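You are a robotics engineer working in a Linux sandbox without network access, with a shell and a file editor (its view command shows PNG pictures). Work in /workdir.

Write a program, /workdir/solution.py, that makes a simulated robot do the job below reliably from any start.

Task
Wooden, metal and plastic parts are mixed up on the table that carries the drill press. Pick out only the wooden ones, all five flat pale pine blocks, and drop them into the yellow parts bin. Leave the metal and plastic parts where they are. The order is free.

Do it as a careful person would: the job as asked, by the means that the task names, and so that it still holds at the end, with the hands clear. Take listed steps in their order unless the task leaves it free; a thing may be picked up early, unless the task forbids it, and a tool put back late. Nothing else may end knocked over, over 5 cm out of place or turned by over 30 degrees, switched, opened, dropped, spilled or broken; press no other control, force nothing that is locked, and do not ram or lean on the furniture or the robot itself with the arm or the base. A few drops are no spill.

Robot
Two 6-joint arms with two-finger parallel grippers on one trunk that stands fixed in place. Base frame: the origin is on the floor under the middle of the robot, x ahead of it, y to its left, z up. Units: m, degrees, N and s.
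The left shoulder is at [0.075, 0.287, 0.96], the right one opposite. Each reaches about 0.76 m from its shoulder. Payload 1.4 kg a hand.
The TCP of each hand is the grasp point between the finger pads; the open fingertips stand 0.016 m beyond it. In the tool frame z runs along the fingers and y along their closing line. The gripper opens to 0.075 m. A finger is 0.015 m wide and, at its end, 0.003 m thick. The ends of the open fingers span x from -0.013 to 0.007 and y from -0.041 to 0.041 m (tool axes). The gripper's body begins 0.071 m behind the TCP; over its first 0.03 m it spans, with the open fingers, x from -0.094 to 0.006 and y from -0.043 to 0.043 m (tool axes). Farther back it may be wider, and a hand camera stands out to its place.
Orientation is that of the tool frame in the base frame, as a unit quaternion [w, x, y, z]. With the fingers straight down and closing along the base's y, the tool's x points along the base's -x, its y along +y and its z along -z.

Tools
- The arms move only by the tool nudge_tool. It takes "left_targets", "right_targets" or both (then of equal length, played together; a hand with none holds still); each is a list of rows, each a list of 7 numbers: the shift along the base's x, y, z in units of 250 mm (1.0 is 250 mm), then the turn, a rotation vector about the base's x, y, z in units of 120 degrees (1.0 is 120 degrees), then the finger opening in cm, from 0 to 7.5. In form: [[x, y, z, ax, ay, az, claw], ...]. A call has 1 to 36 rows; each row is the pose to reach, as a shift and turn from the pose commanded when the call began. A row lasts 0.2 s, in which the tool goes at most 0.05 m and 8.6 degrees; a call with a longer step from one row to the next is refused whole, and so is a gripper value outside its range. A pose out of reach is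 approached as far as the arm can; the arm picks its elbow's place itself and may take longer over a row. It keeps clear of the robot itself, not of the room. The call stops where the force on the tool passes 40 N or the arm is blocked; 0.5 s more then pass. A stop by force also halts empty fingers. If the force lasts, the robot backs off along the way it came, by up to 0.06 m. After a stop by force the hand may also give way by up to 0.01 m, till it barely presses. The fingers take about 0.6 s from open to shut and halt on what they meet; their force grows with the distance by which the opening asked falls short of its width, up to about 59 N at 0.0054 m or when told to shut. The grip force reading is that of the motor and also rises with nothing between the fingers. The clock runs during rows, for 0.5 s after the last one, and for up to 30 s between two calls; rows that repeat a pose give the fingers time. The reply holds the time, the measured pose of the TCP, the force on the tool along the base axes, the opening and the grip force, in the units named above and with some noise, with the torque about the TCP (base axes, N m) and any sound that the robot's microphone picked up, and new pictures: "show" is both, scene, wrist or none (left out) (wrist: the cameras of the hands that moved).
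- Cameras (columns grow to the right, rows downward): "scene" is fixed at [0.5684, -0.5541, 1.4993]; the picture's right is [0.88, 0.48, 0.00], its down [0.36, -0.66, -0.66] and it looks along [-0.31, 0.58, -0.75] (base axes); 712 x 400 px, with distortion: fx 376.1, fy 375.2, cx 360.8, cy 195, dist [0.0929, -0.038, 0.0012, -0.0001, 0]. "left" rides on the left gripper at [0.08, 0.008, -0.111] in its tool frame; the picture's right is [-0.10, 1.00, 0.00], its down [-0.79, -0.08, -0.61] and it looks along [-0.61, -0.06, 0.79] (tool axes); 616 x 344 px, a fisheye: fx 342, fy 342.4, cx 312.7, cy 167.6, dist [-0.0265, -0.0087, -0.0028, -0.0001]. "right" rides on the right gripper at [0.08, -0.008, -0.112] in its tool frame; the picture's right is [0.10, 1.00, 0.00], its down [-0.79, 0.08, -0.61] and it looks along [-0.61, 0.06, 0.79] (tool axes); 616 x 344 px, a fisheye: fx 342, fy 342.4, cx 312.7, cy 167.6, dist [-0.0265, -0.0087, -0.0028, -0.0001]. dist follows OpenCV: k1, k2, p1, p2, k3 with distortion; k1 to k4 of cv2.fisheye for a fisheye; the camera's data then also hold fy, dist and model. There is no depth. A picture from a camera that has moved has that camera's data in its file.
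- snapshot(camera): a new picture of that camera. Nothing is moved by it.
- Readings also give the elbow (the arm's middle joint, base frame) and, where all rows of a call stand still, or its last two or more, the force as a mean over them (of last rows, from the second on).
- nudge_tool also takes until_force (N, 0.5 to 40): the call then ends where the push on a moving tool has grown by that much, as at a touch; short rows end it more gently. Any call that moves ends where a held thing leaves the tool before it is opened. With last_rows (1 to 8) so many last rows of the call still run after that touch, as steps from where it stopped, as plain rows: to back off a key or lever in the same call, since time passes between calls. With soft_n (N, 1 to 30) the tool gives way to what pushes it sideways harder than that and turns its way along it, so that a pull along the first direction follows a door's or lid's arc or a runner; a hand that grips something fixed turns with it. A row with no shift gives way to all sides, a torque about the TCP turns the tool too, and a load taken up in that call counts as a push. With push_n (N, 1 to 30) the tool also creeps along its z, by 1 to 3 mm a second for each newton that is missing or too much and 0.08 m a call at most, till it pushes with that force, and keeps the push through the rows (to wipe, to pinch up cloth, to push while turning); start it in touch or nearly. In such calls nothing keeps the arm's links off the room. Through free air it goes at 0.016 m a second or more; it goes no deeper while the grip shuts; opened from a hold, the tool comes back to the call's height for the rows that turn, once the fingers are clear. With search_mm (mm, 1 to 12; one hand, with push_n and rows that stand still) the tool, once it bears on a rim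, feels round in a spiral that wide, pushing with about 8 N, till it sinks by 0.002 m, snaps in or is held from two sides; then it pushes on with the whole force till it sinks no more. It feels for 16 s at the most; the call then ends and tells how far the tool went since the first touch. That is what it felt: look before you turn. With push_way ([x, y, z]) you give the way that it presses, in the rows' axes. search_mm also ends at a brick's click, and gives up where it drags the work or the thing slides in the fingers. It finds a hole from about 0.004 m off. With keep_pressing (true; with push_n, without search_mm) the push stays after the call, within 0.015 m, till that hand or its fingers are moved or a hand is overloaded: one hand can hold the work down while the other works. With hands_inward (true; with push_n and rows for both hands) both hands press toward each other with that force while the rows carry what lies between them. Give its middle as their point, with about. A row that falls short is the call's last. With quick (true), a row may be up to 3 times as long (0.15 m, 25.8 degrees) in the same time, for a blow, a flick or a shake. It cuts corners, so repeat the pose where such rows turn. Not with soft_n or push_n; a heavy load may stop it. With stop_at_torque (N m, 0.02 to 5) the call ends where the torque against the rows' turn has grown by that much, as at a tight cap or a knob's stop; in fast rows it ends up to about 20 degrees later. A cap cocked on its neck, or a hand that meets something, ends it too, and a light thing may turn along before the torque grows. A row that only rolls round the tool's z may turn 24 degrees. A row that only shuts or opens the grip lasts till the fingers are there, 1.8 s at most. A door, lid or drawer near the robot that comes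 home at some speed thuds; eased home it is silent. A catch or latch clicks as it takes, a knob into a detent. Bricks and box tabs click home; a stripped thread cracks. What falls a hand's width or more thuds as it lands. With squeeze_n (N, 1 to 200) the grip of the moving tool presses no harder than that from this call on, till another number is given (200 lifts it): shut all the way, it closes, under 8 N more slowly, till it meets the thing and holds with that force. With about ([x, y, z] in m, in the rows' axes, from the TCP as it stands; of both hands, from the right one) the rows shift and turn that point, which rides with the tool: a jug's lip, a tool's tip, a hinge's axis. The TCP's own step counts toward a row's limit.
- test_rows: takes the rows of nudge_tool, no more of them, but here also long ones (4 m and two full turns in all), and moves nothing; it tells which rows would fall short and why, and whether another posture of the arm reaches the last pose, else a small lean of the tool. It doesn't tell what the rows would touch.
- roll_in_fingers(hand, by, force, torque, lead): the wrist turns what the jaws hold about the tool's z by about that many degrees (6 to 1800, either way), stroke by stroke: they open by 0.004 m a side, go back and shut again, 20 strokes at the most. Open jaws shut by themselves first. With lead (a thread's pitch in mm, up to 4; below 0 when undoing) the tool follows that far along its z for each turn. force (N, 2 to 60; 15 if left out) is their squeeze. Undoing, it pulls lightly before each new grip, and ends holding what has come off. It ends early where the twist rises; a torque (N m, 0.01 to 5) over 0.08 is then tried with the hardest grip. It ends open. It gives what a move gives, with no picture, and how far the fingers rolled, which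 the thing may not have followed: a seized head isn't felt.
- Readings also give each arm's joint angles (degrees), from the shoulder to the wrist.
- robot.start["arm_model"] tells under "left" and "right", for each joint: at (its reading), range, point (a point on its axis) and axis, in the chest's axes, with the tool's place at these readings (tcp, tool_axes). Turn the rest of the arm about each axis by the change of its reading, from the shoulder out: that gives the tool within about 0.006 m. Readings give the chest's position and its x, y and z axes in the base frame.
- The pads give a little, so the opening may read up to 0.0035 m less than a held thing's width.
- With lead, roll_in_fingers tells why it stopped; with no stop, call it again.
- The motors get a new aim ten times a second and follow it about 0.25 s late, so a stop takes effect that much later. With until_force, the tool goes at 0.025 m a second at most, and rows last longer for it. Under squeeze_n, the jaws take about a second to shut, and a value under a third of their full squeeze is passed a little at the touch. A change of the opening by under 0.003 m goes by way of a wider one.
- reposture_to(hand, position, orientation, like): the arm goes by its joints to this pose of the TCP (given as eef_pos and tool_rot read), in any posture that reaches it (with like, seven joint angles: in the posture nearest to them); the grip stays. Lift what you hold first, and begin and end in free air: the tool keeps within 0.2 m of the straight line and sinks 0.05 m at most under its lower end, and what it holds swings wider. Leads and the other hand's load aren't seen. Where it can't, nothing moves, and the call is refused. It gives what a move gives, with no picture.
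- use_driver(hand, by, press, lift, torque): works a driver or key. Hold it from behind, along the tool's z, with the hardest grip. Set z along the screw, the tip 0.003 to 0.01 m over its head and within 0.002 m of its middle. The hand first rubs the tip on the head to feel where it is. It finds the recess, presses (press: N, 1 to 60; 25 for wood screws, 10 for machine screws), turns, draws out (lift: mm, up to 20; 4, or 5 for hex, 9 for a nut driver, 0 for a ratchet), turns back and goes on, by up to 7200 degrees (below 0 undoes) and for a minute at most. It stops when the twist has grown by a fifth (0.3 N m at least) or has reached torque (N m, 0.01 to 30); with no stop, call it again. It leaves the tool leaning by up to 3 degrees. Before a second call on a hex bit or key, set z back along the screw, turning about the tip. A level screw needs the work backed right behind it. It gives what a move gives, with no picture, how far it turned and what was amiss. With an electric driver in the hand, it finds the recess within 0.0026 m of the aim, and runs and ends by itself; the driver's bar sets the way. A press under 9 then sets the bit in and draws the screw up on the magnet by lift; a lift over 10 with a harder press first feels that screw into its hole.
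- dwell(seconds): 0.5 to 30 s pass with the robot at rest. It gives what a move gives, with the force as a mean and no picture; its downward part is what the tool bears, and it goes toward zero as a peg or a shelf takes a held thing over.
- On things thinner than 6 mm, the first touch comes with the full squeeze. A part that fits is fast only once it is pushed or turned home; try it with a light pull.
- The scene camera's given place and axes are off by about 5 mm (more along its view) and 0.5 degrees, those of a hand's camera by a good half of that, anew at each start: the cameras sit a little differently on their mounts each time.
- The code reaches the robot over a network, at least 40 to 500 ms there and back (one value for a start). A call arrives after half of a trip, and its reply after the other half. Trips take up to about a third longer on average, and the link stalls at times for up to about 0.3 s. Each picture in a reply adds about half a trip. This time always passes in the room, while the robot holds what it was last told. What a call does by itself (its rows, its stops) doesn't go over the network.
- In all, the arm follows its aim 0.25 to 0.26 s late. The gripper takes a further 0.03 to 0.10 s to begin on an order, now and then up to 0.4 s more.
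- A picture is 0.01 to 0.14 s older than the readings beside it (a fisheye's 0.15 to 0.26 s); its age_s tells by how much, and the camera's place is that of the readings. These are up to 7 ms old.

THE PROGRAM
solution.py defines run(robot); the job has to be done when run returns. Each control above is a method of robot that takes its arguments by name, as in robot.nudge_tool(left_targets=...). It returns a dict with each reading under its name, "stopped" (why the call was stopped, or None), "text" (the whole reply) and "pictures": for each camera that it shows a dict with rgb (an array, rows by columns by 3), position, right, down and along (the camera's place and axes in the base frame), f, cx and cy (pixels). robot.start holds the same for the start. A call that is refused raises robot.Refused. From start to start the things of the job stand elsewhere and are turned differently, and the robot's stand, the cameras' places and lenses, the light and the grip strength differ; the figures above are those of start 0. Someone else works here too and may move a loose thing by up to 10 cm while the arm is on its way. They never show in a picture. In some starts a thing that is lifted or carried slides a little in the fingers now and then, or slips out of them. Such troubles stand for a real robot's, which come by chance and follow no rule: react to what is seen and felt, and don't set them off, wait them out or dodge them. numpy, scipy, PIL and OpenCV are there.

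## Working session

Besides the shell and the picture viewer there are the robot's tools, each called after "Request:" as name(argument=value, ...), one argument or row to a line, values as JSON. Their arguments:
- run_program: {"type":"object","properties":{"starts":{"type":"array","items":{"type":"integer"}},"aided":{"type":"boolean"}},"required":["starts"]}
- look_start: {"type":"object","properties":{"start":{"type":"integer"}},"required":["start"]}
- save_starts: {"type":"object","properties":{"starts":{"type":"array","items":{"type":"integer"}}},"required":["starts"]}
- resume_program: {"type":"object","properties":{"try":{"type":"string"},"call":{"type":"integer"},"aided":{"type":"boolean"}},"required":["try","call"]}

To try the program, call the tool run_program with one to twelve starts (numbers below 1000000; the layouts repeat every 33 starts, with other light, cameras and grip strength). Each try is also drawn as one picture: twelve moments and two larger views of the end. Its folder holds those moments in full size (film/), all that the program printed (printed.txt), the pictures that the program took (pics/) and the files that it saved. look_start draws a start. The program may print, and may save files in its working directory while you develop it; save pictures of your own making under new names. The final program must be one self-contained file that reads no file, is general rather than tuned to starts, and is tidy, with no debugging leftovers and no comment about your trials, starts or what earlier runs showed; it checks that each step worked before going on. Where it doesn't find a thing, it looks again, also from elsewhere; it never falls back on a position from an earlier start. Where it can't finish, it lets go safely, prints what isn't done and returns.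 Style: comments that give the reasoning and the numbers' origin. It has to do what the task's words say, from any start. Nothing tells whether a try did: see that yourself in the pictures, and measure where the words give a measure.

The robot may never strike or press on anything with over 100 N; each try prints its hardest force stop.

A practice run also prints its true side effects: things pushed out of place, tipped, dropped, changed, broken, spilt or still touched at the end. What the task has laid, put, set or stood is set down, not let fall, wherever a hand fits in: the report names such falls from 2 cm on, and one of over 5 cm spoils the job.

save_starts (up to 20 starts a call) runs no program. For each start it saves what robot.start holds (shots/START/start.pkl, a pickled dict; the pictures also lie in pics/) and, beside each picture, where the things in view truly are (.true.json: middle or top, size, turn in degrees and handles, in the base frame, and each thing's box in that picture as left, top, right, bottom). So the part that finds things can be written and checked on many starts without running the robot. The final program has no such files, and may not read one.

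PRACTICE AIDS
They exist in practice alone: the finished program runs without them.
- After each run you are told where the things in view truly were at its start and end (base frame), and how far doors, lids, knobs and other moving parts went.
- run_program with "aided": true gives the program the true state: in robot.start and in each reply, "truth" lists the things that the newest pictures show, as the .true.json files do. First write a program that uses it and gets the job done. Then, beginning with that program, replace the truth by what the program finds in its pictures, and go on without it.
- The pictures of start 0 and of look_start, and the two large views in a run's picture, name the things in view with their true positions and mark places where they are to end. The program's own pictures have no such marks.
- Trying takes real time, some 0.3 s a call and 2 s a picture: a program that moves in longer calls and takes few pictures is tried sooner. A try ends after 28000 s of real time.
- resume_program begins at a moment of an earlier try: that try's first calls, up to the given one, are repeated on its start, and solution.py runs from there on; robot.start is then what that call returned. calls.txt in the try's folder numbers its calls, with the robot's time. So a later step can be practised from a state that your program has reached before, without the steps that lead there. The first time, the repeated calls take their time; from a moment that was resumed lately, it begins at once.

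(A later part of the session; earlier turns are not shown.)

```bash
cd /workdir; cat build.sh; wc -l src/*.py; cat src/a_base.py src/b_view.py
```

```text
#!/bin/bash
cd /workdir; cat src/[a-f]_*.py > dev/sol.py
case "$1" in final) cp dev/sol.py solution.py;; sab) cat dev/sol.py dev/trace.py dev/sabotage.py > solution.py;; *) cat dev/sol.py dev/trace.py > solution.py;; esac
python -c "import ast;ast.parse(open('solution.py').read())"; wc -l dev/sol.py
  213 src/a_base.py
  250 src/b_view.py
  389 src/c_world.py
  357 src/d_arm.py
  248 src/e_plan.py
  342 src/f_job.py
 1799 total
"""Put the five pine blocks on the drill press's table into the yellow parts bin.

Seeing: blocks, bin and press base are solids of known size. Each is first
found as a rectangle in a view from above, and then its outline is fitted to
the edges in the pictures. The same fit corrects the pose of the hand that took
the picture, which the motors' readings give only to some degrees.

Moving: every pose and path is checked with a model of the whole hand and wrist
against what has been seen, above all the press's overhanging table.

The job: the arm nearer the bin fills it. A block beyond that arm's reach is
first brought closer by the other arm, and one that leaves no room for the open
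fingers is first slid clear. The last look before a grip or a release is taken
from right above the place, so things may move in the meantime.

Units are metres, degrees and newtons; a pose is a 4 x 4 matrix.
"""
import itertools

import cv2
import numpy as np
from scipy.ndimage import map_coordinates, maximum_filter
from scipy.spatial import ConvexHull
from scipy.spatial.transform import Rotation

BLOCK_COUNT = 5
BLOCK_SIZE = np.array([0.090, 0.060, 0.019])
BIN_SIZE = np.array([0.220, 0.140, 0.090])
PRESS_BASE_SIZE = np.array([0.420, 0.228, 0.030])
FULL_OPENING = 0.075


# ------------------------------------------------------------------- geometry

def shift(x=0.0, y=0.0, z=0.0):
    pose = np.eye(4)
    pose[:3, 3] = x, y, z
    return pose


def turn(x=0.0, y=0.0, z=0.0):
    """The pose that turns by this rotation vector."""
    pose = np.eye(4)
    pose[:3, :3] = cv2.Rodrigues(np.radians([x, y, z], dtype=float))[0]
    return pose


def apply(pose, points):
    """Points of a pose's own frame in the outer frame; takes stacks of poses too."""
    return points @ np.swapaxes(pose[..., :3, :3], -1, -2) + pose[..., None, :3, 3]


def difference(pose, other):
    """Shift and rotation vector, in base axes, that lead from other to pose."""
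    rotation = Rotation.from_matrix(pose[:3, :3] @ other[:3, :3].T)
    return np.r_[pose[:3, 3] - other[:3, 3], rotation.as_rotvec(degrees=True)]


def moved(pose, step):
    """The pose after such a shift and turn about its own origin."""
    result = turn(*step[3:]) @ pose
    result[:3, 3] = pose[:3, 3] + step[:3]
    return result


def raised(poses, by):
    poses = poses.copy()
    poses[..., 2, 3] += by
    return poses


def length(vectors):
    return np.linalg.norm(vectors, axis=-1)


def unit(vectors):
    return vectors / (length(vectors)[..., None] + 1e-12)


def apart(pose, other):
    """Level distance of two poses."""
    return length(pose[..., :2, 3] - other[..., :2, 3])


def near(pose, other, distance, angle):
    change = difference(pose, other)
    return length(change[:3]) < distance and length(change[3:]) < angle


def heading(pose):
    return np.degrees(np.arctan2(pose[1, 0], pose[0, 0]))


def box_corners(size):
    return np.array(list(itertools.product((-0.5, 0.5), repeat=3))) * size


def prism(profile, *sides):
    """Corners of a solid that has this profile in x and z between two values of y."""
    return np.array([[x, y, z] for x, z in profile for y in sides])


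class Shape:
    """A convex solid about its middle, with sample points along its edges.

    cue names the image in which the solid stands out from its background, and
    contrast is the least step in that image that counts as its edge.
    """

    def __init__(self, corners, spacing, cue, contrast):
        self.corners, self.cue, self.contrast = corners, cue, contrast
        self.size = np.ptp(corners, axis=0)
        hull = ConvexHull(corners)
        self.faces = np.unique(hull.equations.round(6), axis=0)
        samples = []
        for i, neighbours in enumerate(hull.neighbors):
            for j in neighbours[neighbours > i]:
                normals = hull.equations[[i, j], :3]
                if normals[0] @ normals[1] < 0.999:
                    a, b = corners[np.intersect1d(hull.simplices[i], hull.simplices[j])]
                    count = max(1, int(length(b - a) / spacing) - 1)
                    samples += [(point, unit(b - a), normals)
                                for point in np.linspace(a, b, count + 2)[1:-1]]
        self.points, self.tangents, self.normals = map(np.array, zip(*samples))

    def outline(self, eye):
        """Points of the silhouette seen from eye, their edges' directions and ways out."""
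        facing = np.einsum("nkj,nj->nk", self.normals, eye - self.points) > 0
        rim = facing[:, 0] != facing[:, 1]
        return self.points[rim], self.tangents[rim], self.normals[rim].sum(axis=1)

    def crossed(self, eye, points):
        """Whether the lines from eye to the points pass through the solid."""
        start = self.faces[:, :3] @ eye + self.faces[:, 3]
        rate = (points - eye) @ self.faces[:, :3].T + 1e-12
        enter = np.where(rate < 0, -start / rate, 0).max(axis=1)
        leave = np.where(rate > 0, -start / rate, 1).min(axis=1)
        return enter < np.minimum(leave, 1)


class Hollow(Shape):
    """A shape built of convex pieces. Only its silhouette differs from that of their hull."""

    def __init__(self, pieces, *details):
        super().__init__(np.vstack(pieces), *details)
        self.pieces = [Shape(corners, *details) for corners in pieces]

    def outline(self, eye):
        points, tangents, ways_out = map(np.vstack, zip(*(p.outline(eye) for p in self.pieces)))
        background = eye + 9 * (points + 0.001 * ways_out - eye)
        rim = ~np.any([piece.crossed(eye, background) for piece in self.pieces], axis=0)
        return points[rim], tangents[rim], ways_out[rim]


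class FingerOutline:
    """The edges of the wide open fingers that their own camera sees (tool frame)."""
    cue, contrast = "dark", 0.15
    # Measured on the gripper; y counts from the pad's face.
    EDGES = ([[0.007, 0.0026, 0.012], [0.007, 0.0062, -0.008]],
             [[0.007, 0.0080, -0.015], [0.007, 0.0201, -0.044]],
             [[-0.006, 0.0004, 0.015], [-0.018, 0.0010, 0.005]],
             [[-0.021, 0.0011, 0.002], [-0.046, 0.0030, -0.025]])

    def outline(self, _eye):
        samples = []
        for side, (a, b) in itertools.product((-1, 1), np.array(self.EDGES)):
            way_out = np.array([0, side * np.sign(a[0]), 0])
            a, b = (np.array([a, b]) + [0, FULL_OPENING / 2, 0]) * [1, side, 1]
            samples += [(point, unit(b - a), way_out) for point in np.linspace(a, b, 10)]
        return map(np.array, zip(*samples))


BLOCK = Shape(box_corners(BLOCK_SIZE), 0.005, "wood", 0.07)
# The bin: two sides, the closed end, and a tray that ends in the low slanted lip at +x.
BIN_TRAY = [(-0.11, 0.004), (-0.11, -0.045), (0.088, -0.045), (0.111, 0.004)]
BIN_SIDE = BIN_TRAY[1:] + [(0.068, 0.044), (-0.11, 0.044)]
BIN_END = [(-0.11, -0.045), (-0.107, -0.045), (-0.107, 0.044), (-0.11, 0.044)]
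BIN = Hollow([prism(BIN_SIDE, -0.07, -0.067), prism(BIN_SIDE, 0.067, 0.07),
              prism(BIN_END, -0.067, 0.067), prism(BIN_TRAY, -0.067, 0.067)], 0.010, "yellow", 0.25)
PRESS_BASE = Shape(box_corners(PRESS_BASE_SIZE), 0.025, "dark", 0.25)


class Thing:
    """A shape at a pose. A fit holds it near its prior pose by the six spreads."""

    def __init__(self, shape, pose, spread, prior=None):
        self.shape, self.pose, self.spread = shape, pose, spread
        self.prior = pose if prior is None else prior

    def local(self, points):
        return (points - self.pose[:3, 3]) @ self.pose[:3, :3]

    def crossed(self, eye, points):
        return self.shape.crossed(self.local(eye), self.local(points))

    def corners(self):
        return apply(self.pose, self.shape.corners)

    def depth(self, points):
        """How far inside the thing the points lie; below zero, outside."""
        faces = self.shape.faces
        return -(self.local(points) @ faces[:, :3].T + faces[:, 3]).max(axis=-1)


def spreads(level=1e-5, height=1e-5, tilt=1e-3, yaw=1e-3):
    """Standard deviations of a pose, in the order of difference(); fixed by default."""
    return np.array([level, level, height, tilt, tilt, yaw])


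ON_TABLE = spreads(level=0.05, yaw=30)
TUMBLED = spreads(0.02, 0.005, 15, 15)
LEANING = spreads(0.02, 0.001, 15, 15)
SCENE_CAMERA = spreads(0.008, 0.012, 0.5, 0.5)


# ------------------------------------------------------------------- pictures

# Hull of one finger (tool frame, y from the pad's face), to mask it in pictures.
FINGER_HULL = np.array([
    [0.007, 0, 0.016], [0.007, 0.003, 0.016], [-0.005, 0, 0.016], [-0.019, 0, 0.005],
    [-0.070, 0.002, -0.045], [-0.070, 0.022, -0.050], [0.007, 0.0235, -0.053],
    [0.007, 0.0235, -0.068], [0.007, 0, -0.062]])
WORK_AREA = ((0.15, 0.86), (-0.5, 0.5))  # x and y; holds all that the arms can reach


def colour_ratios(rgb):
    """Logarithms of yellow to blue, red to green, and brightness.

    Shade hardly changes the two ratios. The offset calms them in dark pixels, and
    the gain undoes the cameras' fading of colours that come close to white.
    """
    offset = 6
    red, green, blue = cv2.split(cv2.GaussianBlur(rgb.astype(np.float32), (0, 0), 0.8) + offset)
    gain = np.interp(green - offset, [200, 240, 252, 255], [1, 1.25, 1.6, 2]).astype(np.float32)
    return (gain * np.log((red + green) / (2 * blue)), np.log(red / green),
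            np.log((red + green + blue) / 3))


def table_tint(rgb):
    """The table's two colour ratios in this camera: it is the palest large surface."""
    yellow, red, light = colour_ratios(rgb)
    usable = rgb.max(axis=2) < 252
    pale = usable & (light > np.percentile(light[usable], 80))
    return np.percentile(yellow[pale], 30), np.percentile(red[pale], 30)


class View:
    """One picture. Its camera sits at pose @ mount; pose is the hand's, if it has one."""

    def __init__(self, picture, tint, pose, spread, mount=np.eye(4), opening=None):
        self.lens, self.on_hand = picture, opening is not None
        self.pose, self.prior, self.spread, self.mount = pose, pose, spread, mount
        yellow, red, light = colour_ratios(picture["rgb"])
        yellow, red = yellow - tint[0], red - tint[1]
        # Over the table's, pine's yellow ratio is 0.2 to 0.4 and the bin's over 0.8;
        # the red ratio of either is under 0.3, and of the red parts over 0.7.
        self.is_red = red > 0.45
        self.is_yellow = (yellow > 0.7) & ~self.is_red
        painted = grown(self.is_red | (yellow > 0.85), 1)
        # In deep shade the table takes on the colour of what is near, so dark counts less.
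        self.paleness = np.exp(np.minimum(light - np.percentile(light, 90), 0))
        self.cues = {"wood": np.where(painted, 0, np.clip(yellow * self.paleness ** 0.6, -0.05, 0.45)),
                     "yellow": np.where(self.is_red, 0.45, np.clip(yellow, 0.45, 1.1)),
                     "dark": -light}
        self.hidden = np.zeros(light.shape, bool) if opening is None else self.hand_mask(opening)

    @property
    def eye(self):
        return (self.pose @ self.mount)[:3, 3]

    def project(self, points):
        """Pixels of base-frame points, by OpenCV's two lens models."""
        camera, lens, k = self.pose @ self.mount, self.lens, self.lens["dist"]
        x, y, z = np.moveaxis((points - camera[:3, 3]) @ camera[:3, :3], -1, 0)
        if lens["model"] == "fisheye":
            radius = np.hypot(x, y) + 1e-9
            angle = np.minimum(np.arctan2(radius, z), 1.45)  # beyond, the series folds back
            scale = angle * np.polyval([k[3], k[2], k[1], k[0], 1], angle ** 2) / radius
            u, v = x * scale, y * scale
        else:
            x, y = x / np.maximum(z, 0.01), y / np.maximum(z, 0.01)
            r2 = np.minimum(x * x + y * y, 1.6)  # likewise
            scale = np.polyval([k[4], k[1], k[0], 1], r2)
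            u = x * scale + 2 * k[2] * x * y + k[3] * (r2 + 2 * x * x)
            v = y * scale + 2 * k[3] * x * y + k[2] * (r2 + 2 * y * y)
        return np.stack([lens["f"] * u + lens["cx"], lens["fy"] * v + lens["cy"]], axis=-1)

    def pixels_per_metre(self, point):
        return self.lens["f"] / length(point - self.eye)

    def silhouette(self, corners):
        """Mask of a convex solid. The lens bends its edges, so they are drawn in pieces."""
        mask = np.zeros(self.is_red.shape, np.uint8)
        triangles = corners[ConvexHull(corners).simplices]
        borders = np.linspace(triangles, np.roll(triangles, -1, axis=1), 6, axis=2)
        for border in self.project(borders.reshape(len(triangles), -1, 3)):
            cv2.fillPoly(mask, [border.round().astype(np.int32)], 1)
        return mask > 0

    def hand_mask(self, opening):
        """The pixels that the camera's own fingers and their slides cover."""
        parts = [(FINGER_HULL + [0, opening / 2, 0]) * [1, side, 1] for side in (-1, 1)]
        parts.append(box_corners([0.1, 0.122, 0.022]) + [-0.043, 0, -0.072])
        return grown(np.any([self.silhouette(apply(self.pose, part)) for part in parts], axis=0), 5)

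    def sample(self, image, pixels):
        """Values of an image at the pixels; NaN outside it or behind the hand."""
        image = np.where(self.hidden, np.nan, image)
        return map_coordinates(image, [pixels[..., 1], pixels[..., 0]], order=1, cval=np.nan)

    def from_above(self, image, grid, height, cover=None):
        """The image laid on a level plane; NaN also where the covering thing hides it."""
        points = np.concatenate([grid, np.full(grid.shape[:2] + (1,), height)], axis=2)
        values = self.sample(image, self.project(points)).astype(np.float32)
        if cover is not None:
            values[cover.crossed(self.eye, points.reshape(-1, 3)).reshape(values.shape)] = np.nan
        return values

    def find_edges(self, thing, others, reach):
        """Search across the thing's outline, by reach to each side, for its edge.

        Gives the outline points in sight, the pixel normals there, the pixels of
        the edge (NaN where there is none) and the share of the outline in sight.
        """
        points, tangents, ways_out = thing.shape.outline(thing.local(self.eye))
        along, outside, points = (apply(thing.pose, points + 0.001 * way)
                                  for way in (tangents, ways_out, 0))
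        pixels = self.project(points)
        normals = unit(self.project(along) - pixels)[:, ::-1] * [1, -1]
        normals *= np.sign(np.sum((self.project(outside) - pixels) * normals, axis=1))[:, None]

        span = int(max(3, reach * self.pixels_per_metre(points.mean(axis=0))))
        width = max(3, span // 5)
        offsets = np.arange(-span - width, span + width + 1)
        profiles = self.sample(self.cues[thing.shape.cue],
                               pixels[:, None] + offsets[:, None] * normals[:, None])
        kernel = -np.sign(np.arange(-width, width + 1)) / width
        steps = np.lib.stride_tricks.sliding_window_view(profiles, len(kernel), axis=1) @ kernel
        in_sight = np.isfinite(steps[:, span - 1:span + 2]).all(axis=1)
        for other in others:
            if other is not thing:
                # In front of its own kind, a thing shows no edge either.
                beyond = 1.5 if other.shape is thing.shape else 1.0
                past = points + 3 * (outside - points)
                in_sight &= ~other.crossed(self.eye, self.eye + beyond * (past - self.eye))

        nearness = 1 - 0.4 * np.linspace(-1, 1, 2 * span + 1) ** 2
        best = np.clip(np.argmax(np.nan_to_num(steps) * nearness, axis=1), 1, 2 * span - 1)
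        before, peak, after = (steps[np.arange(len(best)), best + i] for i in (-1, 0, 1))
        between = (after - before) / np.maximum(4 * peak - 2 * before - 2 * after, 1e-6)
        is_edge = (peak > thing.shape.contrast) & (np.abs(between) < 1.5)
        edges = pixels + np.where(is_edge, best - span + between, np.nan)[:, None] * normals
        return points[in_sight], normals[in_sight], edges[in_sight], in_sight.mean()

    def misses(self, points, normals, edges):
        """By how many pixels the points lie outside the edges found for them."""
        return np.sum((self.project(points) - edges) * normals, axis=-1)


def grown(mask, pixels):
    disc = cv2.getStructuringElement(cv2.MORPH_ELLIPSE, (2 * pixels + 1,) * 2)
    return cv2.dilate(mask.astype(np.uint8), disc) > 0


def shrunk(mask, pixels):
    return ~grown(~mask, pixels)


def camera_pose(picture):
    pose = shift(*picture["position"])
    axes = np.column_stack([picture["right"], picture["down"], picture["along"]])
    pose[:3, :3] = Rotation.from_matrix(axes).as_matrix()
    return pose


def table_grid(cell, area=WORK_AREA):
    return np.stack(np.meshgrid(*(np.arange(*ends, cell) for ends in area), indexing="ij"), axis=2)


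def find_rectangles(views, shape, table, cell, cover=None, yaws=np.arange(0, 180, 7.5)):
    """Likely poses of a shape that stands on the table, with scores up to 1, best first.

    A place is inside its footprint only if the picture shows the shape's colour
    both at the table's height and at the top's, which takes out the side faces.
    The score counts the steps in colour along the footprint's border.
    """
    grid = table_grid(cell)
    half = shape.size[:2] / 2
    border = [(np.roll([side * half[axis], t * half[1 - axis]], axis), np.roll([side, 0], axis))
              for axis in (0, 1) for side in (-1, 1)
              for t in np.linspace(-0.75, 0.75, 4 + 2 * axis)]
    pairs = np.array([[point - 2 * cell * out, point + 2 * cell * out] for point, out in border])
    pad = int(length(half) / cell) + 4
    rows, columns = grid.shape[:2]
    scores = np.zeros((len(yaws), rows, columns), np.float32)
    for view in views:
        foot, top = (view.from_above(view.cues[shape.cue], grid, height, cover)
                     for height in (table, table + shape.size[2]))
        footprint = np.pad(np.fmin(foot, top) / (2 * shape.contrast), pad, constant_values=np.nan)
        for score, yaw in zip(scores, yaws):
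            cells = (pairs @ turn(z=yaw)[:2, :2].T / cell).round().astype(int) + pad
            for pair in cells:
                inner, outer = (footprint[i:i + rows, j:j + columns] for i, j in pair)
                score += np.clip(cv2.patchNaNs(inner - outer, 0), -0.3, 1)
    best = cv2.GaussianBlur(scores.max(axis=0), (0, 0), 0.7) / (len(pairs) * len(views))
    peaks = np.argwhere((best == maximum_filter(best, 7)) & (best > 0.15))
    found = [(best[i, j], shift(*grid[i, j], table + shape.size[2] / 2)
              @ turn(z=yaws[scores[:, i, j].argmax()])) for i, j in peaks]
    return sorted(found, key=lambda item: -item[0])


def fit(views, things, reach, move_views=False, others=()):
    """Move the things, and the cameras if asked, till the outlines lie on the edges.

    Gauss-Newton steps, while the search narrows from reach to 2 mm. Edges far
    off count little. The others stay put and only hide what is behind them.
    """
    bodies = list(things) + (list(views) if move_views else [])
    slots = {body: slice(6 * i, 6 * i + 6) for i, body in enumerate(bodies)}
    firmness = np.concatenate([body.spread for body in bodies]) ** -2.0
    for narrowed in np.geomspace(reach, 0.002, 6):
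        found = []
        for view, thing in itertools.product(views, things):
            *measured, _ = view.find_edges(thing, [*things, *others], narrowed)
            points, normals, edges = (a[np.isfinite(measured[2][:, 0])] for a in measured)
            found.append((view, thing, points, normals, edges))
        local = [thing.local(points) for _, thing, points, _, _ in found]
        for _ in range(3):
            hessian = np.diag(firmness)
            slope = firmness * np.concatenate([difference(b.pose, b.prior) for b in bodies])
            for (view, thing, _, normals, edges), points in zip(found, local):
                points = apply(thing.pose, points)
                miss = view.misses(points, normals, edges)
                rate = (view.misses(points + 1e-5 * np.eye(3)[:, None], normals, edges) - miss).T / 1e-5
                jacobian = np.zeros((len(points), len(slope)))
                for body, sign in ((thing, 1), (view, -1)):
                    if body in slots:
                        lever = np.radians(np.cross(points - body.pose[:3, 3], rate))
                        jacobian[:, slots[body]] = sign * np.c_[rate, lever]
                # Neighbouring points err alike, so each is trusted to a few pixels only.
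                noise = np.maximum(1.5, 0.4 * narrowed * view.pixels_per_metre(points))
                weight = 0.5 / (noise ** 2 + miss ** 2)
                hessian += jacobian.T @ (weight[:, None] * jacobian)
                slope += jacobian.T @ (weight * miss)
            step = -np.linalg.solve(hessian, slope)
            for body in bodies:
                body.pose = moved(body.pose, step[slots[body]])


def support(views, thing, others=(), strict=True):
    """The share of the thing's outline that the views bear out.

    If strict, the share that they deny is taken off. Deep shade denies nothing.
    """
    total = 0.0
    for view in views:
        points, normals, edges, in_sight = view.find_edges(thing, others, 0.004)
        if len(points):
            slack = np.maximum(1.5, 0.0025 * view.pixels_per_metre(points))
            borne_out = np.abs(view.misses(points, normals, edges)) < slack
            denied = ~borne_out & (view.sample(view.paleness, view.project(points)) > 0.4)
            total += in_sight * max(0, borne_out.mean() - strict * denied.mean())
    return total
```

```bash
cd /workdir; cat src/c_world.py
```

```text
# ------------------------------------------------------------ what lies where

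PART_HEIGHT = 0.018
BIN_FLOOR = 0.004  # over the table
SAME_PLACE = 0.02, 10  # a block that is found within this distance and angle has not moved
WOOD_COLOUR = 0.12     # of the wood cue: midway between the table and the palest pine
KNOWN_PLACE = spreads(level=0.003, yaw=1.5)
# Points across a block's middle plane, 5 mm in from its sides.
BLOCK_CORE = np.array([[x, y, 0] for x in np.linspace(-0.04, 0.04, 7)
                       for y in np.linspace(-0.025, 0.025, 5)])

# Opposite corners of boxes, from the middle of the press's base (x toward its column): its
# table with all above it, the table's bracket and the column. Measured, and 10 mm added.
PRESS_OVERHEAD = [((-0.245, -0.140, 0.265), (0.020, 0.140, 0.9)),
                  ((-0.020, -0.060, 0.230), (0.200, 0.060, 0.9)),
                  ((0.070, -0.065, 0.000), (0.200, 0.065, 0.9))]
# The bin's walls and lip, from its middle; thickened outward so that nothing fits through them.
BIN_WALLS = [((-0.13, 0.066, -0.045), (0.10, 0.090, 0.045)),
             ((-0.13, -0.090, -0.045), (0.10, -0.066, 0.045)),
             ((-0.13, -0.090, -0.045), (-0.106, 0.090, 0.045)),
             ((0.103, -0.090, -0.045), (0.12, 0.090, 0.006))]


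def box_between(pose, corner, opposite):
    return pose @ shift(*np.add(corner, opposite) / 2), np.subtract(opposite, corner)


def collides(pose, things):
    """Whether a block at this pose would be inside one of the things."""
    core = apply(pose, BLOCK_CORE)
    return any((thing.depth(core) > 0).any() for thing in things)


def steep(view, points):
    """Whether the view looks down on the points by 22 degrees at least; flatter views mislead."""
    sight = view.eye - points
    return length(sight[..., :2]) < 2.5 * sight[..., 2]


def wood_share(views, pose, cover=None):
    """The share of a block's place that looks like wood in the best view; NaN if unseen."""
    core = apply(pose, BLOCK_CORE)
    shares = []
    for view in views:
        colours = view.sample(view.cues["wood"], view.project(core))
        shown = np.isfinite(colours) & steep(view, core)
        if cover is not None:
            shown &= ~cover.crossed(view.eye, core)
        if shown.mean() > 1 / 3:
            shares.append(np.mean(colours[shown] > WOOD_COLOUR))
    return max(shares, default=np.nan)


def own_wood(view, pose, others):
    """The share of a block's silhouette that is wood which no other thing explains, less bare ground."""
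    whole = shrunk(view.silhouette(apply(pose, BLOCK.corners)), 1)
    explained = grown(np.any([view.silhouette(other.corners()) for other in others], axis=0), 2)
    votes = np.clip(view.cues["wood"] / 0.04 - 2, -1.5, 1)
    return votes[whole & ~explained & ~view.hidden].sum() / (whole.sum() + 200)


def bin_overlap(views, pose):
    """How well a bin at this pose covers just what is yellow, from 0 to 1; NaN if too little shows.

    A bin in its right place gets 0.85 or more. Wood, which may lie in it, does not count.
    """
    both = either = 0
    for view in views:
        covered = np.any([view.silhouette(apply(pose, part.corners)) for part in BIN.pieces], axis=0)
        yellow = grown(shrunk(view.is_yellow, 2), 2)
        counted = ~view.hidden & (view.cues["wood"] < WOOD_COLOUR)
        if not view.on_hand:
            # Here the arms and the press may hide a part of it, and the room has its own yellow.
            counted &= yellow & view.silhouette(apply(pose, box_corners(BIN_SIZE + [0.2, 0.2, 0])))
        both += np.sum(counted & covered & yellow)
        either += np.sum(counted & (covered | yellow))
    return both / either if either > (7000 if views[0].on_hand else 700) else np.nan


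def resting_poses():
    """The ways in which a block can rest over the origin: on an edge, or flat on another."""
    tilts = [turn(x=angle) for angle in (10, 20, 30, 45, 60, 75, 90)]
    tilts += [turn(y=angle) for angle in (8, 16, 25, 40, 55, 70, 90)]
    poses = np.array([turn(z=yaw) @ tilt for yaw in range(0, 360, 12) for tilt in tilts])
    poses = raised(poses, -apply(poses, BLOCK.corners)[..., 2].min(axis=1))
    return np.r_[poses, [shift(z=1.5 * BLOCK_SIZE[2]) @ turn(z=yaw) for yaw in range(0, 180, 12)]]


def fitted(views, thing, reach, others=()):
    """The thing's support after a fit, and the thing."""
    fit(views, [thing], reach, others=others)
    return support(views, thing, others), thing


def first(option):
    return option[0]


class Workplace:
    """The table's height and the things on it, as last seen."""

    def __init__(self):
        self.table = self.bin = self.press = None
        self.bin_is_sure = True  # whether it was in its place when that was last in view
        self.blocks = []  # those outside the bin
        self.seen = []    # those of them that the last look showed
        self.binned = []  # the poses, in the bin's frame, of those that were laid in it
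        self.parts = []   # the metal and plastic parts, as boxes (pose, size)
        self.ground = np.empty((0, 2))  # points on which something has been seen to stand

    @property
    def things(self):
        return self.blocks + [thing for thing in (self.bin, self.press) if thing is not None]

    def find_table(self, views):
        """Take the table's height from the bin, seen by several cameras."""
        grid = table_grid(0.01)

        def agreement(height):
            masks = np.array([np.nan_to_num(view.from_above(view.is_yellow, grid, height)) > 0.5
                              for view in views]).sum(axis=0)
            return np.sum(masks * (masks - 1)) / (masks.sum() + 1)

        middle = max(np.arange(0.55, 0.95, 0.01), key=agreement)
        found = find_rectangles(views, BIN, middle - BIN_SIZE[2] / 2, 0.007)
        best, most = None, 0.5
        for (_, pose), end in itertools.product(found[:2], (0, 180)):
            thing = Thing(BIN, pose @ turn(z=end), spreads(0.05, 0.05, yaw=30))
            for reach in (0.06, 0.015):
                fit(views, [thing], reach, move_views=True)
            if (score := support(views, thing)) > most:
                best, most = (thing, [view.pose for view in views]), score
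            for view in views:
                view.pose = view.prior
        if best is not None:
            self.bin = best[0]
            self.table = self.bin.pose[2, 3] - BIN_SIZE[2] / 2
            for view, pose in zip(views, best[1]):
                view.pose = pose

    def find_press(self, views):
        """Find the press by its dark base, whose long side faces the robot.

        Its own table hides much of it, so it is enough that this side and the
        free end are both seen: a dark corner with the pale table all round it.
        """
        found = find_rectangles(views, PRESS_BASE, self.table, 0.007, self.bin,
                                yaws=np.arange(75, 106, 5))
        most = 3
        for _, pose in found[:12]:
            press = Thing(PRESS_BASE, pose, ON_TABLE)
            fit(views, [press], 0.02, others=[self.bin])
            side = end = 0
            for view in views:
                points, normals, edges, _ = view.find_edges(press, [self.bin], 0.004)
                x, y, _ = press.local(points[np.abs(view.misses(points, normals, edges)) < 2]).T
                side += np.sum(y > PRESS_BASE_SIZE[1] / 2 - 0.001)
                end += np.sum(x < 0.001 - PRESS_BASE_SIZE[0] / 2)
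            if min(side, end) > most:
                self.press, most = press, min(side, end)

    def find_parts(self, view):
        """Renew the boxes round the other small things, as far as the view shows them.

        They are red or full of corners. The table is plain, and its edges are straight.
        """
        cell, height = 0.002, self.table + PART_HEIGHT / 2
        grid = table_grid(cell)
        known = np.any([view.silhouette(thing.corners()) for thing in self.things], axis=0)
        paleness, red, known = (view.from_above(image, grid, height)
                                for image in (view.paleness, shrunk(view.is_red, 2), known))
        corners = np.sqrt(np.abs(cv2.cornerMinEigenVal(np.nan_to_num(paleness), 5)))
        steep = length(grid - view.eye[:2]) < 1.7 * (view.eye[2] - height)
        shown = steep & shrunk(known < 0.5, 4)
        busy = shown & ((corners > 0.045) | (red > 0.5))
        busy = grown(shrunk(grown(busy, 3), 7), 4)  # joins the specks and wipes out thin lines
        surely_shown = shrunk(shown, 10)
        self.parts = [(pose, size) for pose, size in self.parts if not
                      surely_shown[tuple(((pose[:2, 3] - grid[0, 0]) / cell).astype(int))]]
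        for contour in cv2.findContours(busy.astype(np.uint8), cv2.RETR_EXTERNAL,
                                        cv2.CHAIN_APPROX_NONE)[0]:
            middle, size, yaw = cv2.minAreaRect(
                grid[contour[:, 0, 1], contour[:, 0, 0]].astype(np.float32))
            pose = shift(*middle, height) @ turn(z=yaw)
            if max(size) < 0.085 and all(apart(pose, other) > 0.02 for other, _ in self.parts):
                self.parts.append((pose, np.r_[np.maximum(size, 0.036), PART_HEIGHT]))

    def block_guesses(self, views, least_score, layer=0):
        found = find_rectangles(views, BLOCK, self.table + layer * BLOCK_SIZE[2], 0.003, self.bin)
        return [pose for score, pose in found[:30] if score > least_score
                and not collides(pose, [self.bin]) and wood_share(views, pose, self.bin) > 0.75]

    def tumbled_guesses(self, view):
        """Poses other than flat on the table, for each patch of wood that no flat block explains.

        The picture is laid on a level plane, and each resting pose is scored by the
        wood that its shadow on that plane covers, less the bare ground.
        """
        cell, height = 0.003, self.table + BLOCK_SIZE[2]
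        grid = table_grid(cell)
        known = [self.bin] + [block for block in self.blocks if self.lies_flat(block.pose)]
        known = grown(np.any([view.silhouette(thing.corners()) for thing in known], axis=0), 2)
        votes = np.where(known, 0, np.clip(view.cues["wood"] / 0.08 - 1, -1, 1))
        votes = np.nan_to_num(view.from_above(votes, grid, height))
        _, _, patches, middles = cv2.connectedComponentsWithStats(shrunk(votes > 0, 3).astype(np.uint8))
        guesses = []
        for area, (column, row) in zip(patches[1:, cv2.CC_STAT_AREA], middles[1:].astype(int)):
            middle = np.r_[grid[row, column], height]
            if not (0.0003 < area * cell ** 2 < 0.015 and steep(view, middle)):
                continue
            patch = np.pad(votes, 36)[row:row + 73, column:column + 73]
            options = []
            for pose in raised(resting_poses(), self.table):
                scale = (view.eye[2] - pose[2, 3]) / (view.eye[2] - height)
                pose[:3, 3] = view.eye + scale * (middle - view.eye)
                rays = apply(pose, BLOCK.corners) - view.eye
                outline = view.eye[:2] + rays[:, :2] * (height - view.eye[2]) / rays[:, 2:] - middle[:2]
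                shadow = np.zeros((57, 57), np.float32)
                cv2.fillConvexPoly(shadow, cv2.convexHull((outline[:, ::-1] / cell + 28.5).astype(np.int32)), 1)
                _, score, _, at = cv2.minMaxLoc(cv2.matchTemplate(patch, shadow, cv2.TM_CCORR))
                options.append((score, shift(*scale * cell * (np.array(at[::-1]) - 8)) @ pose))
            guesses += [pose for _, pose in sorted(options, key=first)[-12:]]
        return guesses

    def in_press(self, pose):
        """Whether the pose is in the press's base or behind its middle, where the column shines."""
        place = pose[:3, 3]
        return self.press is not None and (self.press.depth(place) > 0 or self.press.local(place)[1] < 0)

    def lies_flat(self, pose, layer=0):
        """Whether a block lies flat on the table, or on so many others, to within 5 mm."""
        heights = np.sort(apply(pose, BLOCK.corners)[:, 2]) - self.table
        return np.abs(heights - np.repeat([layer, layer + 1], 4) * BLOCK_SIZE[2]).max() < 0.005

    def laid_flat(self, pose, layer=0):
        height = self.table + (layer + 0.5) * BLOCK_SIZE[2]
        return Thing(BLOCK, shift(*pose[:2, 3], height) @ turn(z=heading(pose)), ON_TABLE)

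    def anchored(self, pose):
        """A block at this pose, tied to what it rests on, and to its old place if it is still there."""
        if self.lies_flat(pose, layer=1):
            return self.laid_flat(pose, layer=1)
        if not self.lies_flat(pose):
            # Unless it lies on top of another thing, its lowest corner is on the table.
            gap = apply(pose, BLOCK.corners)[:, 2].min() - self.table
            if gap > 0.012:
                return Thing(BLOCK, pose, TUMBLED)
            return Thing(BLOCK, pose, LEANING, raised(pose, -gap))
        block = self.laid_flat(pose)
        for known, end in itertools.product(self.blocks, (0, 180)):
            if self.lies_flat(known.pose) and near(block.pose @ turn(z=end), known.pose, *SAME_PLACE):
                return Thing(BLOCK, block.pose @ turn(z=end), KNOWN_PLACE, self.laid_flat(known.pose).pose)
        return block

    def align(self, views):
        """Correct the cameras' poses by the bin and the blocks that are plain to see."""
        plain = [self.bin]
        tumbled = [block for block in self.blocks if not self.lies_flat(block.pose)]
        for pose in self.block_guesses(views, 0.5):
            if not collides(pose, plain + tumbled):
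                plain.append(self.anchored(pose))
        fit(views, plain, 0.012, move_views=True)

    def follow_bin(self, views):
        """Take the bin's new place if the views speak clearly for another one.

        Its two long sides alone, a third of the outline, don't tell where it is. A small
        change is rather an error of the camera's pose, so the bin stays tied then.
        """
        def merit(thing):
            overlap, way = bin_overlap(views, thing.pose), apart(thing.pose, self.bin.pose)
            borne_out = support(views, thing, self.blocks, strict=False)
            plausible = overlap > 0.8 and (borne_out > 0.4 or way < SAME_PLACE[0])
            return overlap + borne_out / 3 - way if plausible else 0

        yaws = heading(self.bin.pose) + np.arange(-45, 46, 7.5)
        guesses = [pose for _, pose in find_rectangles(views, BIN, self.table, 0.007, yaws=yaws)]
        found = max((fitted(views, Thing(BIN, pose, ON_TABLE), 0.03, self.blocks)[1]
                     for pose in [self.bin.pose] + guesses[:3]), key=merit)
        if merit(found) > merit(self.bin) + 0.05:
            if near(found.pose, self.bin.prior, *SAME_PLACE):
                found.prior, found.spread = self.bin.prior, KNOWN_PLACE
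            self.bin = found
            for view in views:
                view.pose = view.prior
            self.align(views)

    def watch_bin(self, view):
        """Follow the bin in the scene camera's view, where it has moved by more than that errs."""
        known = self.bin
        self.follow_bin([view])
        if near(self.bin.pose, known.pose, 0.015, 5):
            self.bin = known

    def find_blocks(self, views, tumbled):
        """The blocks that the views show outside the bin.

        Blocks that lie end to end can look like one in between, and a block's end
        like its side. So the places where blocks were seen before count double, and
        their rivals half. A pose that is free to tilt fits more easily and counts less.
        """
        flat = [block for block in self.blocks if self.lies_flat(block.pose)]
        odd = [block.pose for block in self.blocks if block not in flat]
        trials = [(block.pose, KNOWN_PLACE, 2) for block in flat]
        guesses = [(pose, ON_TABLE, 1) for pose in self.block_guesses(views, 0.2)]
        if tumbled or odd:
            guesses += [(pose, TUMBLED, 0.75) for pose in odd + self.tumbled_guesses(views[0])]
            guesses += [(pose, ON_TABLE, 1) for pose in self.block_guesses(views, 0.2, layer=1)
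                        if collides(raised(pose, -BLOCK_SIZE[2]), flat)]
        trials += [(pose, spread, weight / (1 + collides(pose, flat))) for pose, spread, weight in guesses]
        options = []
        for pose, spread, weight in trials:
            others = [self.bin] + [block for block in self.blocks if not collides(pose, [block])]
            score, block = fitted(views, Thing(BLOCK, pose, spread), 0.008, others)
            options.append((weight * score, block.pose))
        taken = [self.bin]
        for score, pose in sorted(options, key=first, reverse=True):
            if score < 0.22 or self.in_press(pose) or collides(pose, taken):
                continue
            others = taken + [block for block in flat if not collides(pose, [block])]
            if wood_share(views, pose, self.bin) > 0.75 and any(own_wood(view, pose, others) > 0.1
                                                                for view in views):
                taken.append(self.anchored(pose))
        return taken[1:]

    def update(self, views, tumbled=False):
        """Bring all up to date, the cameras' poses too. With tumbled, look for blocks in any pose."""
        self.bin = Thing(BIN, self.bin.pose, KNOWN_PLACE)
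        self.align(views)
        self.follow_bin(views)
        if (overlap := bin_overlap(views, self.bin.pose)) > 0.8 or overlap < 0.5:
            self.bin_is_sure = overlap > 0.8
        self.seen = self.find_blocks(views, tumbled)
        fit(views, self.seen + [self.bin], 0.004, move_views=True)
        # A block that was not seen is kept, unless its place shows something else.
        self.blocks = self.seen + [block for block in self.blocks
                                   if not collides(block.pose, self.seen + [self.bin])
                                   and not wood_share(views, block.pose, self.bin) < 0.6]
        if self.press is None and len(views) == 1:
            self.find_press(views)
        for view in views:
            if view.on_hand:
                self.find_parts(view)
        self.ground = np.vstack([self.ground] + [thing.corners()[:, :2] for thing in self.things])

    def lies_in_bin(self, view, pose):
        """Whether the view shows wood in the bin, right under a block that left the hand at this pose."""
        below = raised(pose, min(0, self.bin.pose[2, 3] - pose[2, 3]))
        if self.bin.depth(below[:3, 3]) > 0 and wood_share([view], below) > 0.5:
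            self.binned.append(np.linalg.inv(self.bin.pose) @ below)
            return True
        return False

    def has_fallen_into_bin(self, view, pose):
        """Whether a block lost at this pose shows in the bin, if only as wood where there was none."""
        new = view.cues["wood"] > WOOD_COLOUR
        for old in self.binned:
            pile = self.bin.pose @ shift(*old[:2, 3], -0.015) @ turn(z=heading(old))
            new &= ~view.silhouette(apply(pile, box_corners(BLOCK_SIZE + [0.01, 0.01, 0.04])))
        spots = np.array(list(itertools.product(np.arange(-0.095, 0.09, 0.005),
                                                np.arange(-0.06, 0.061, 0.005), [0])))
        spots = spots[view.sample(new, view.project(apply(self.bin.pose, spots))) > 0.5]
        if len(spots) * 0.005 ** 2 < 0.1 * BLOCK_SIZE[0] * BLOCK_SIZE[1]:
            return self.lies_in_bin(view, pose)
        self.binned.append(shift(*spots.mean(axis=0)))
        return True

    def free_blocks(self):
        """The blocks on which no other one lies."""
        return [block for block in self.blocks if not collides(
            raised(block.pose, BLOCK_SIZE[2]), [other for other in self.blocks
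                                                if other.pose[2, 3] > block.pose[2, 3] + 0.003])]

    def inside_table(self, poses):
        """How far the poses lie inside the area that is known to be table."""
        borders = ConvexHull(self.ground).equations
        return -(poses[..., :2, 3] @ borders[:, :2].T + borders[:, 2]).max(axis=-1)

    def boxes(self, without=None):
        """All that stands on the table, as boxes. Without the bin means: within its walls."""
        solids = [thing for thing in self.things if thing is not without]
        boxes = self.parts + [(thing.pose, thing.shape.size) for thing in solids]
        if self.press is not None:
            boxes += [box_between(self.press.pose, *ends) for ends in PRESS_OVERHEAD]
        if without is self.bin:
            boxes += [box_between(self.bin.pose, *ends) for ends in BIN_WALLS]
        return boxes
```

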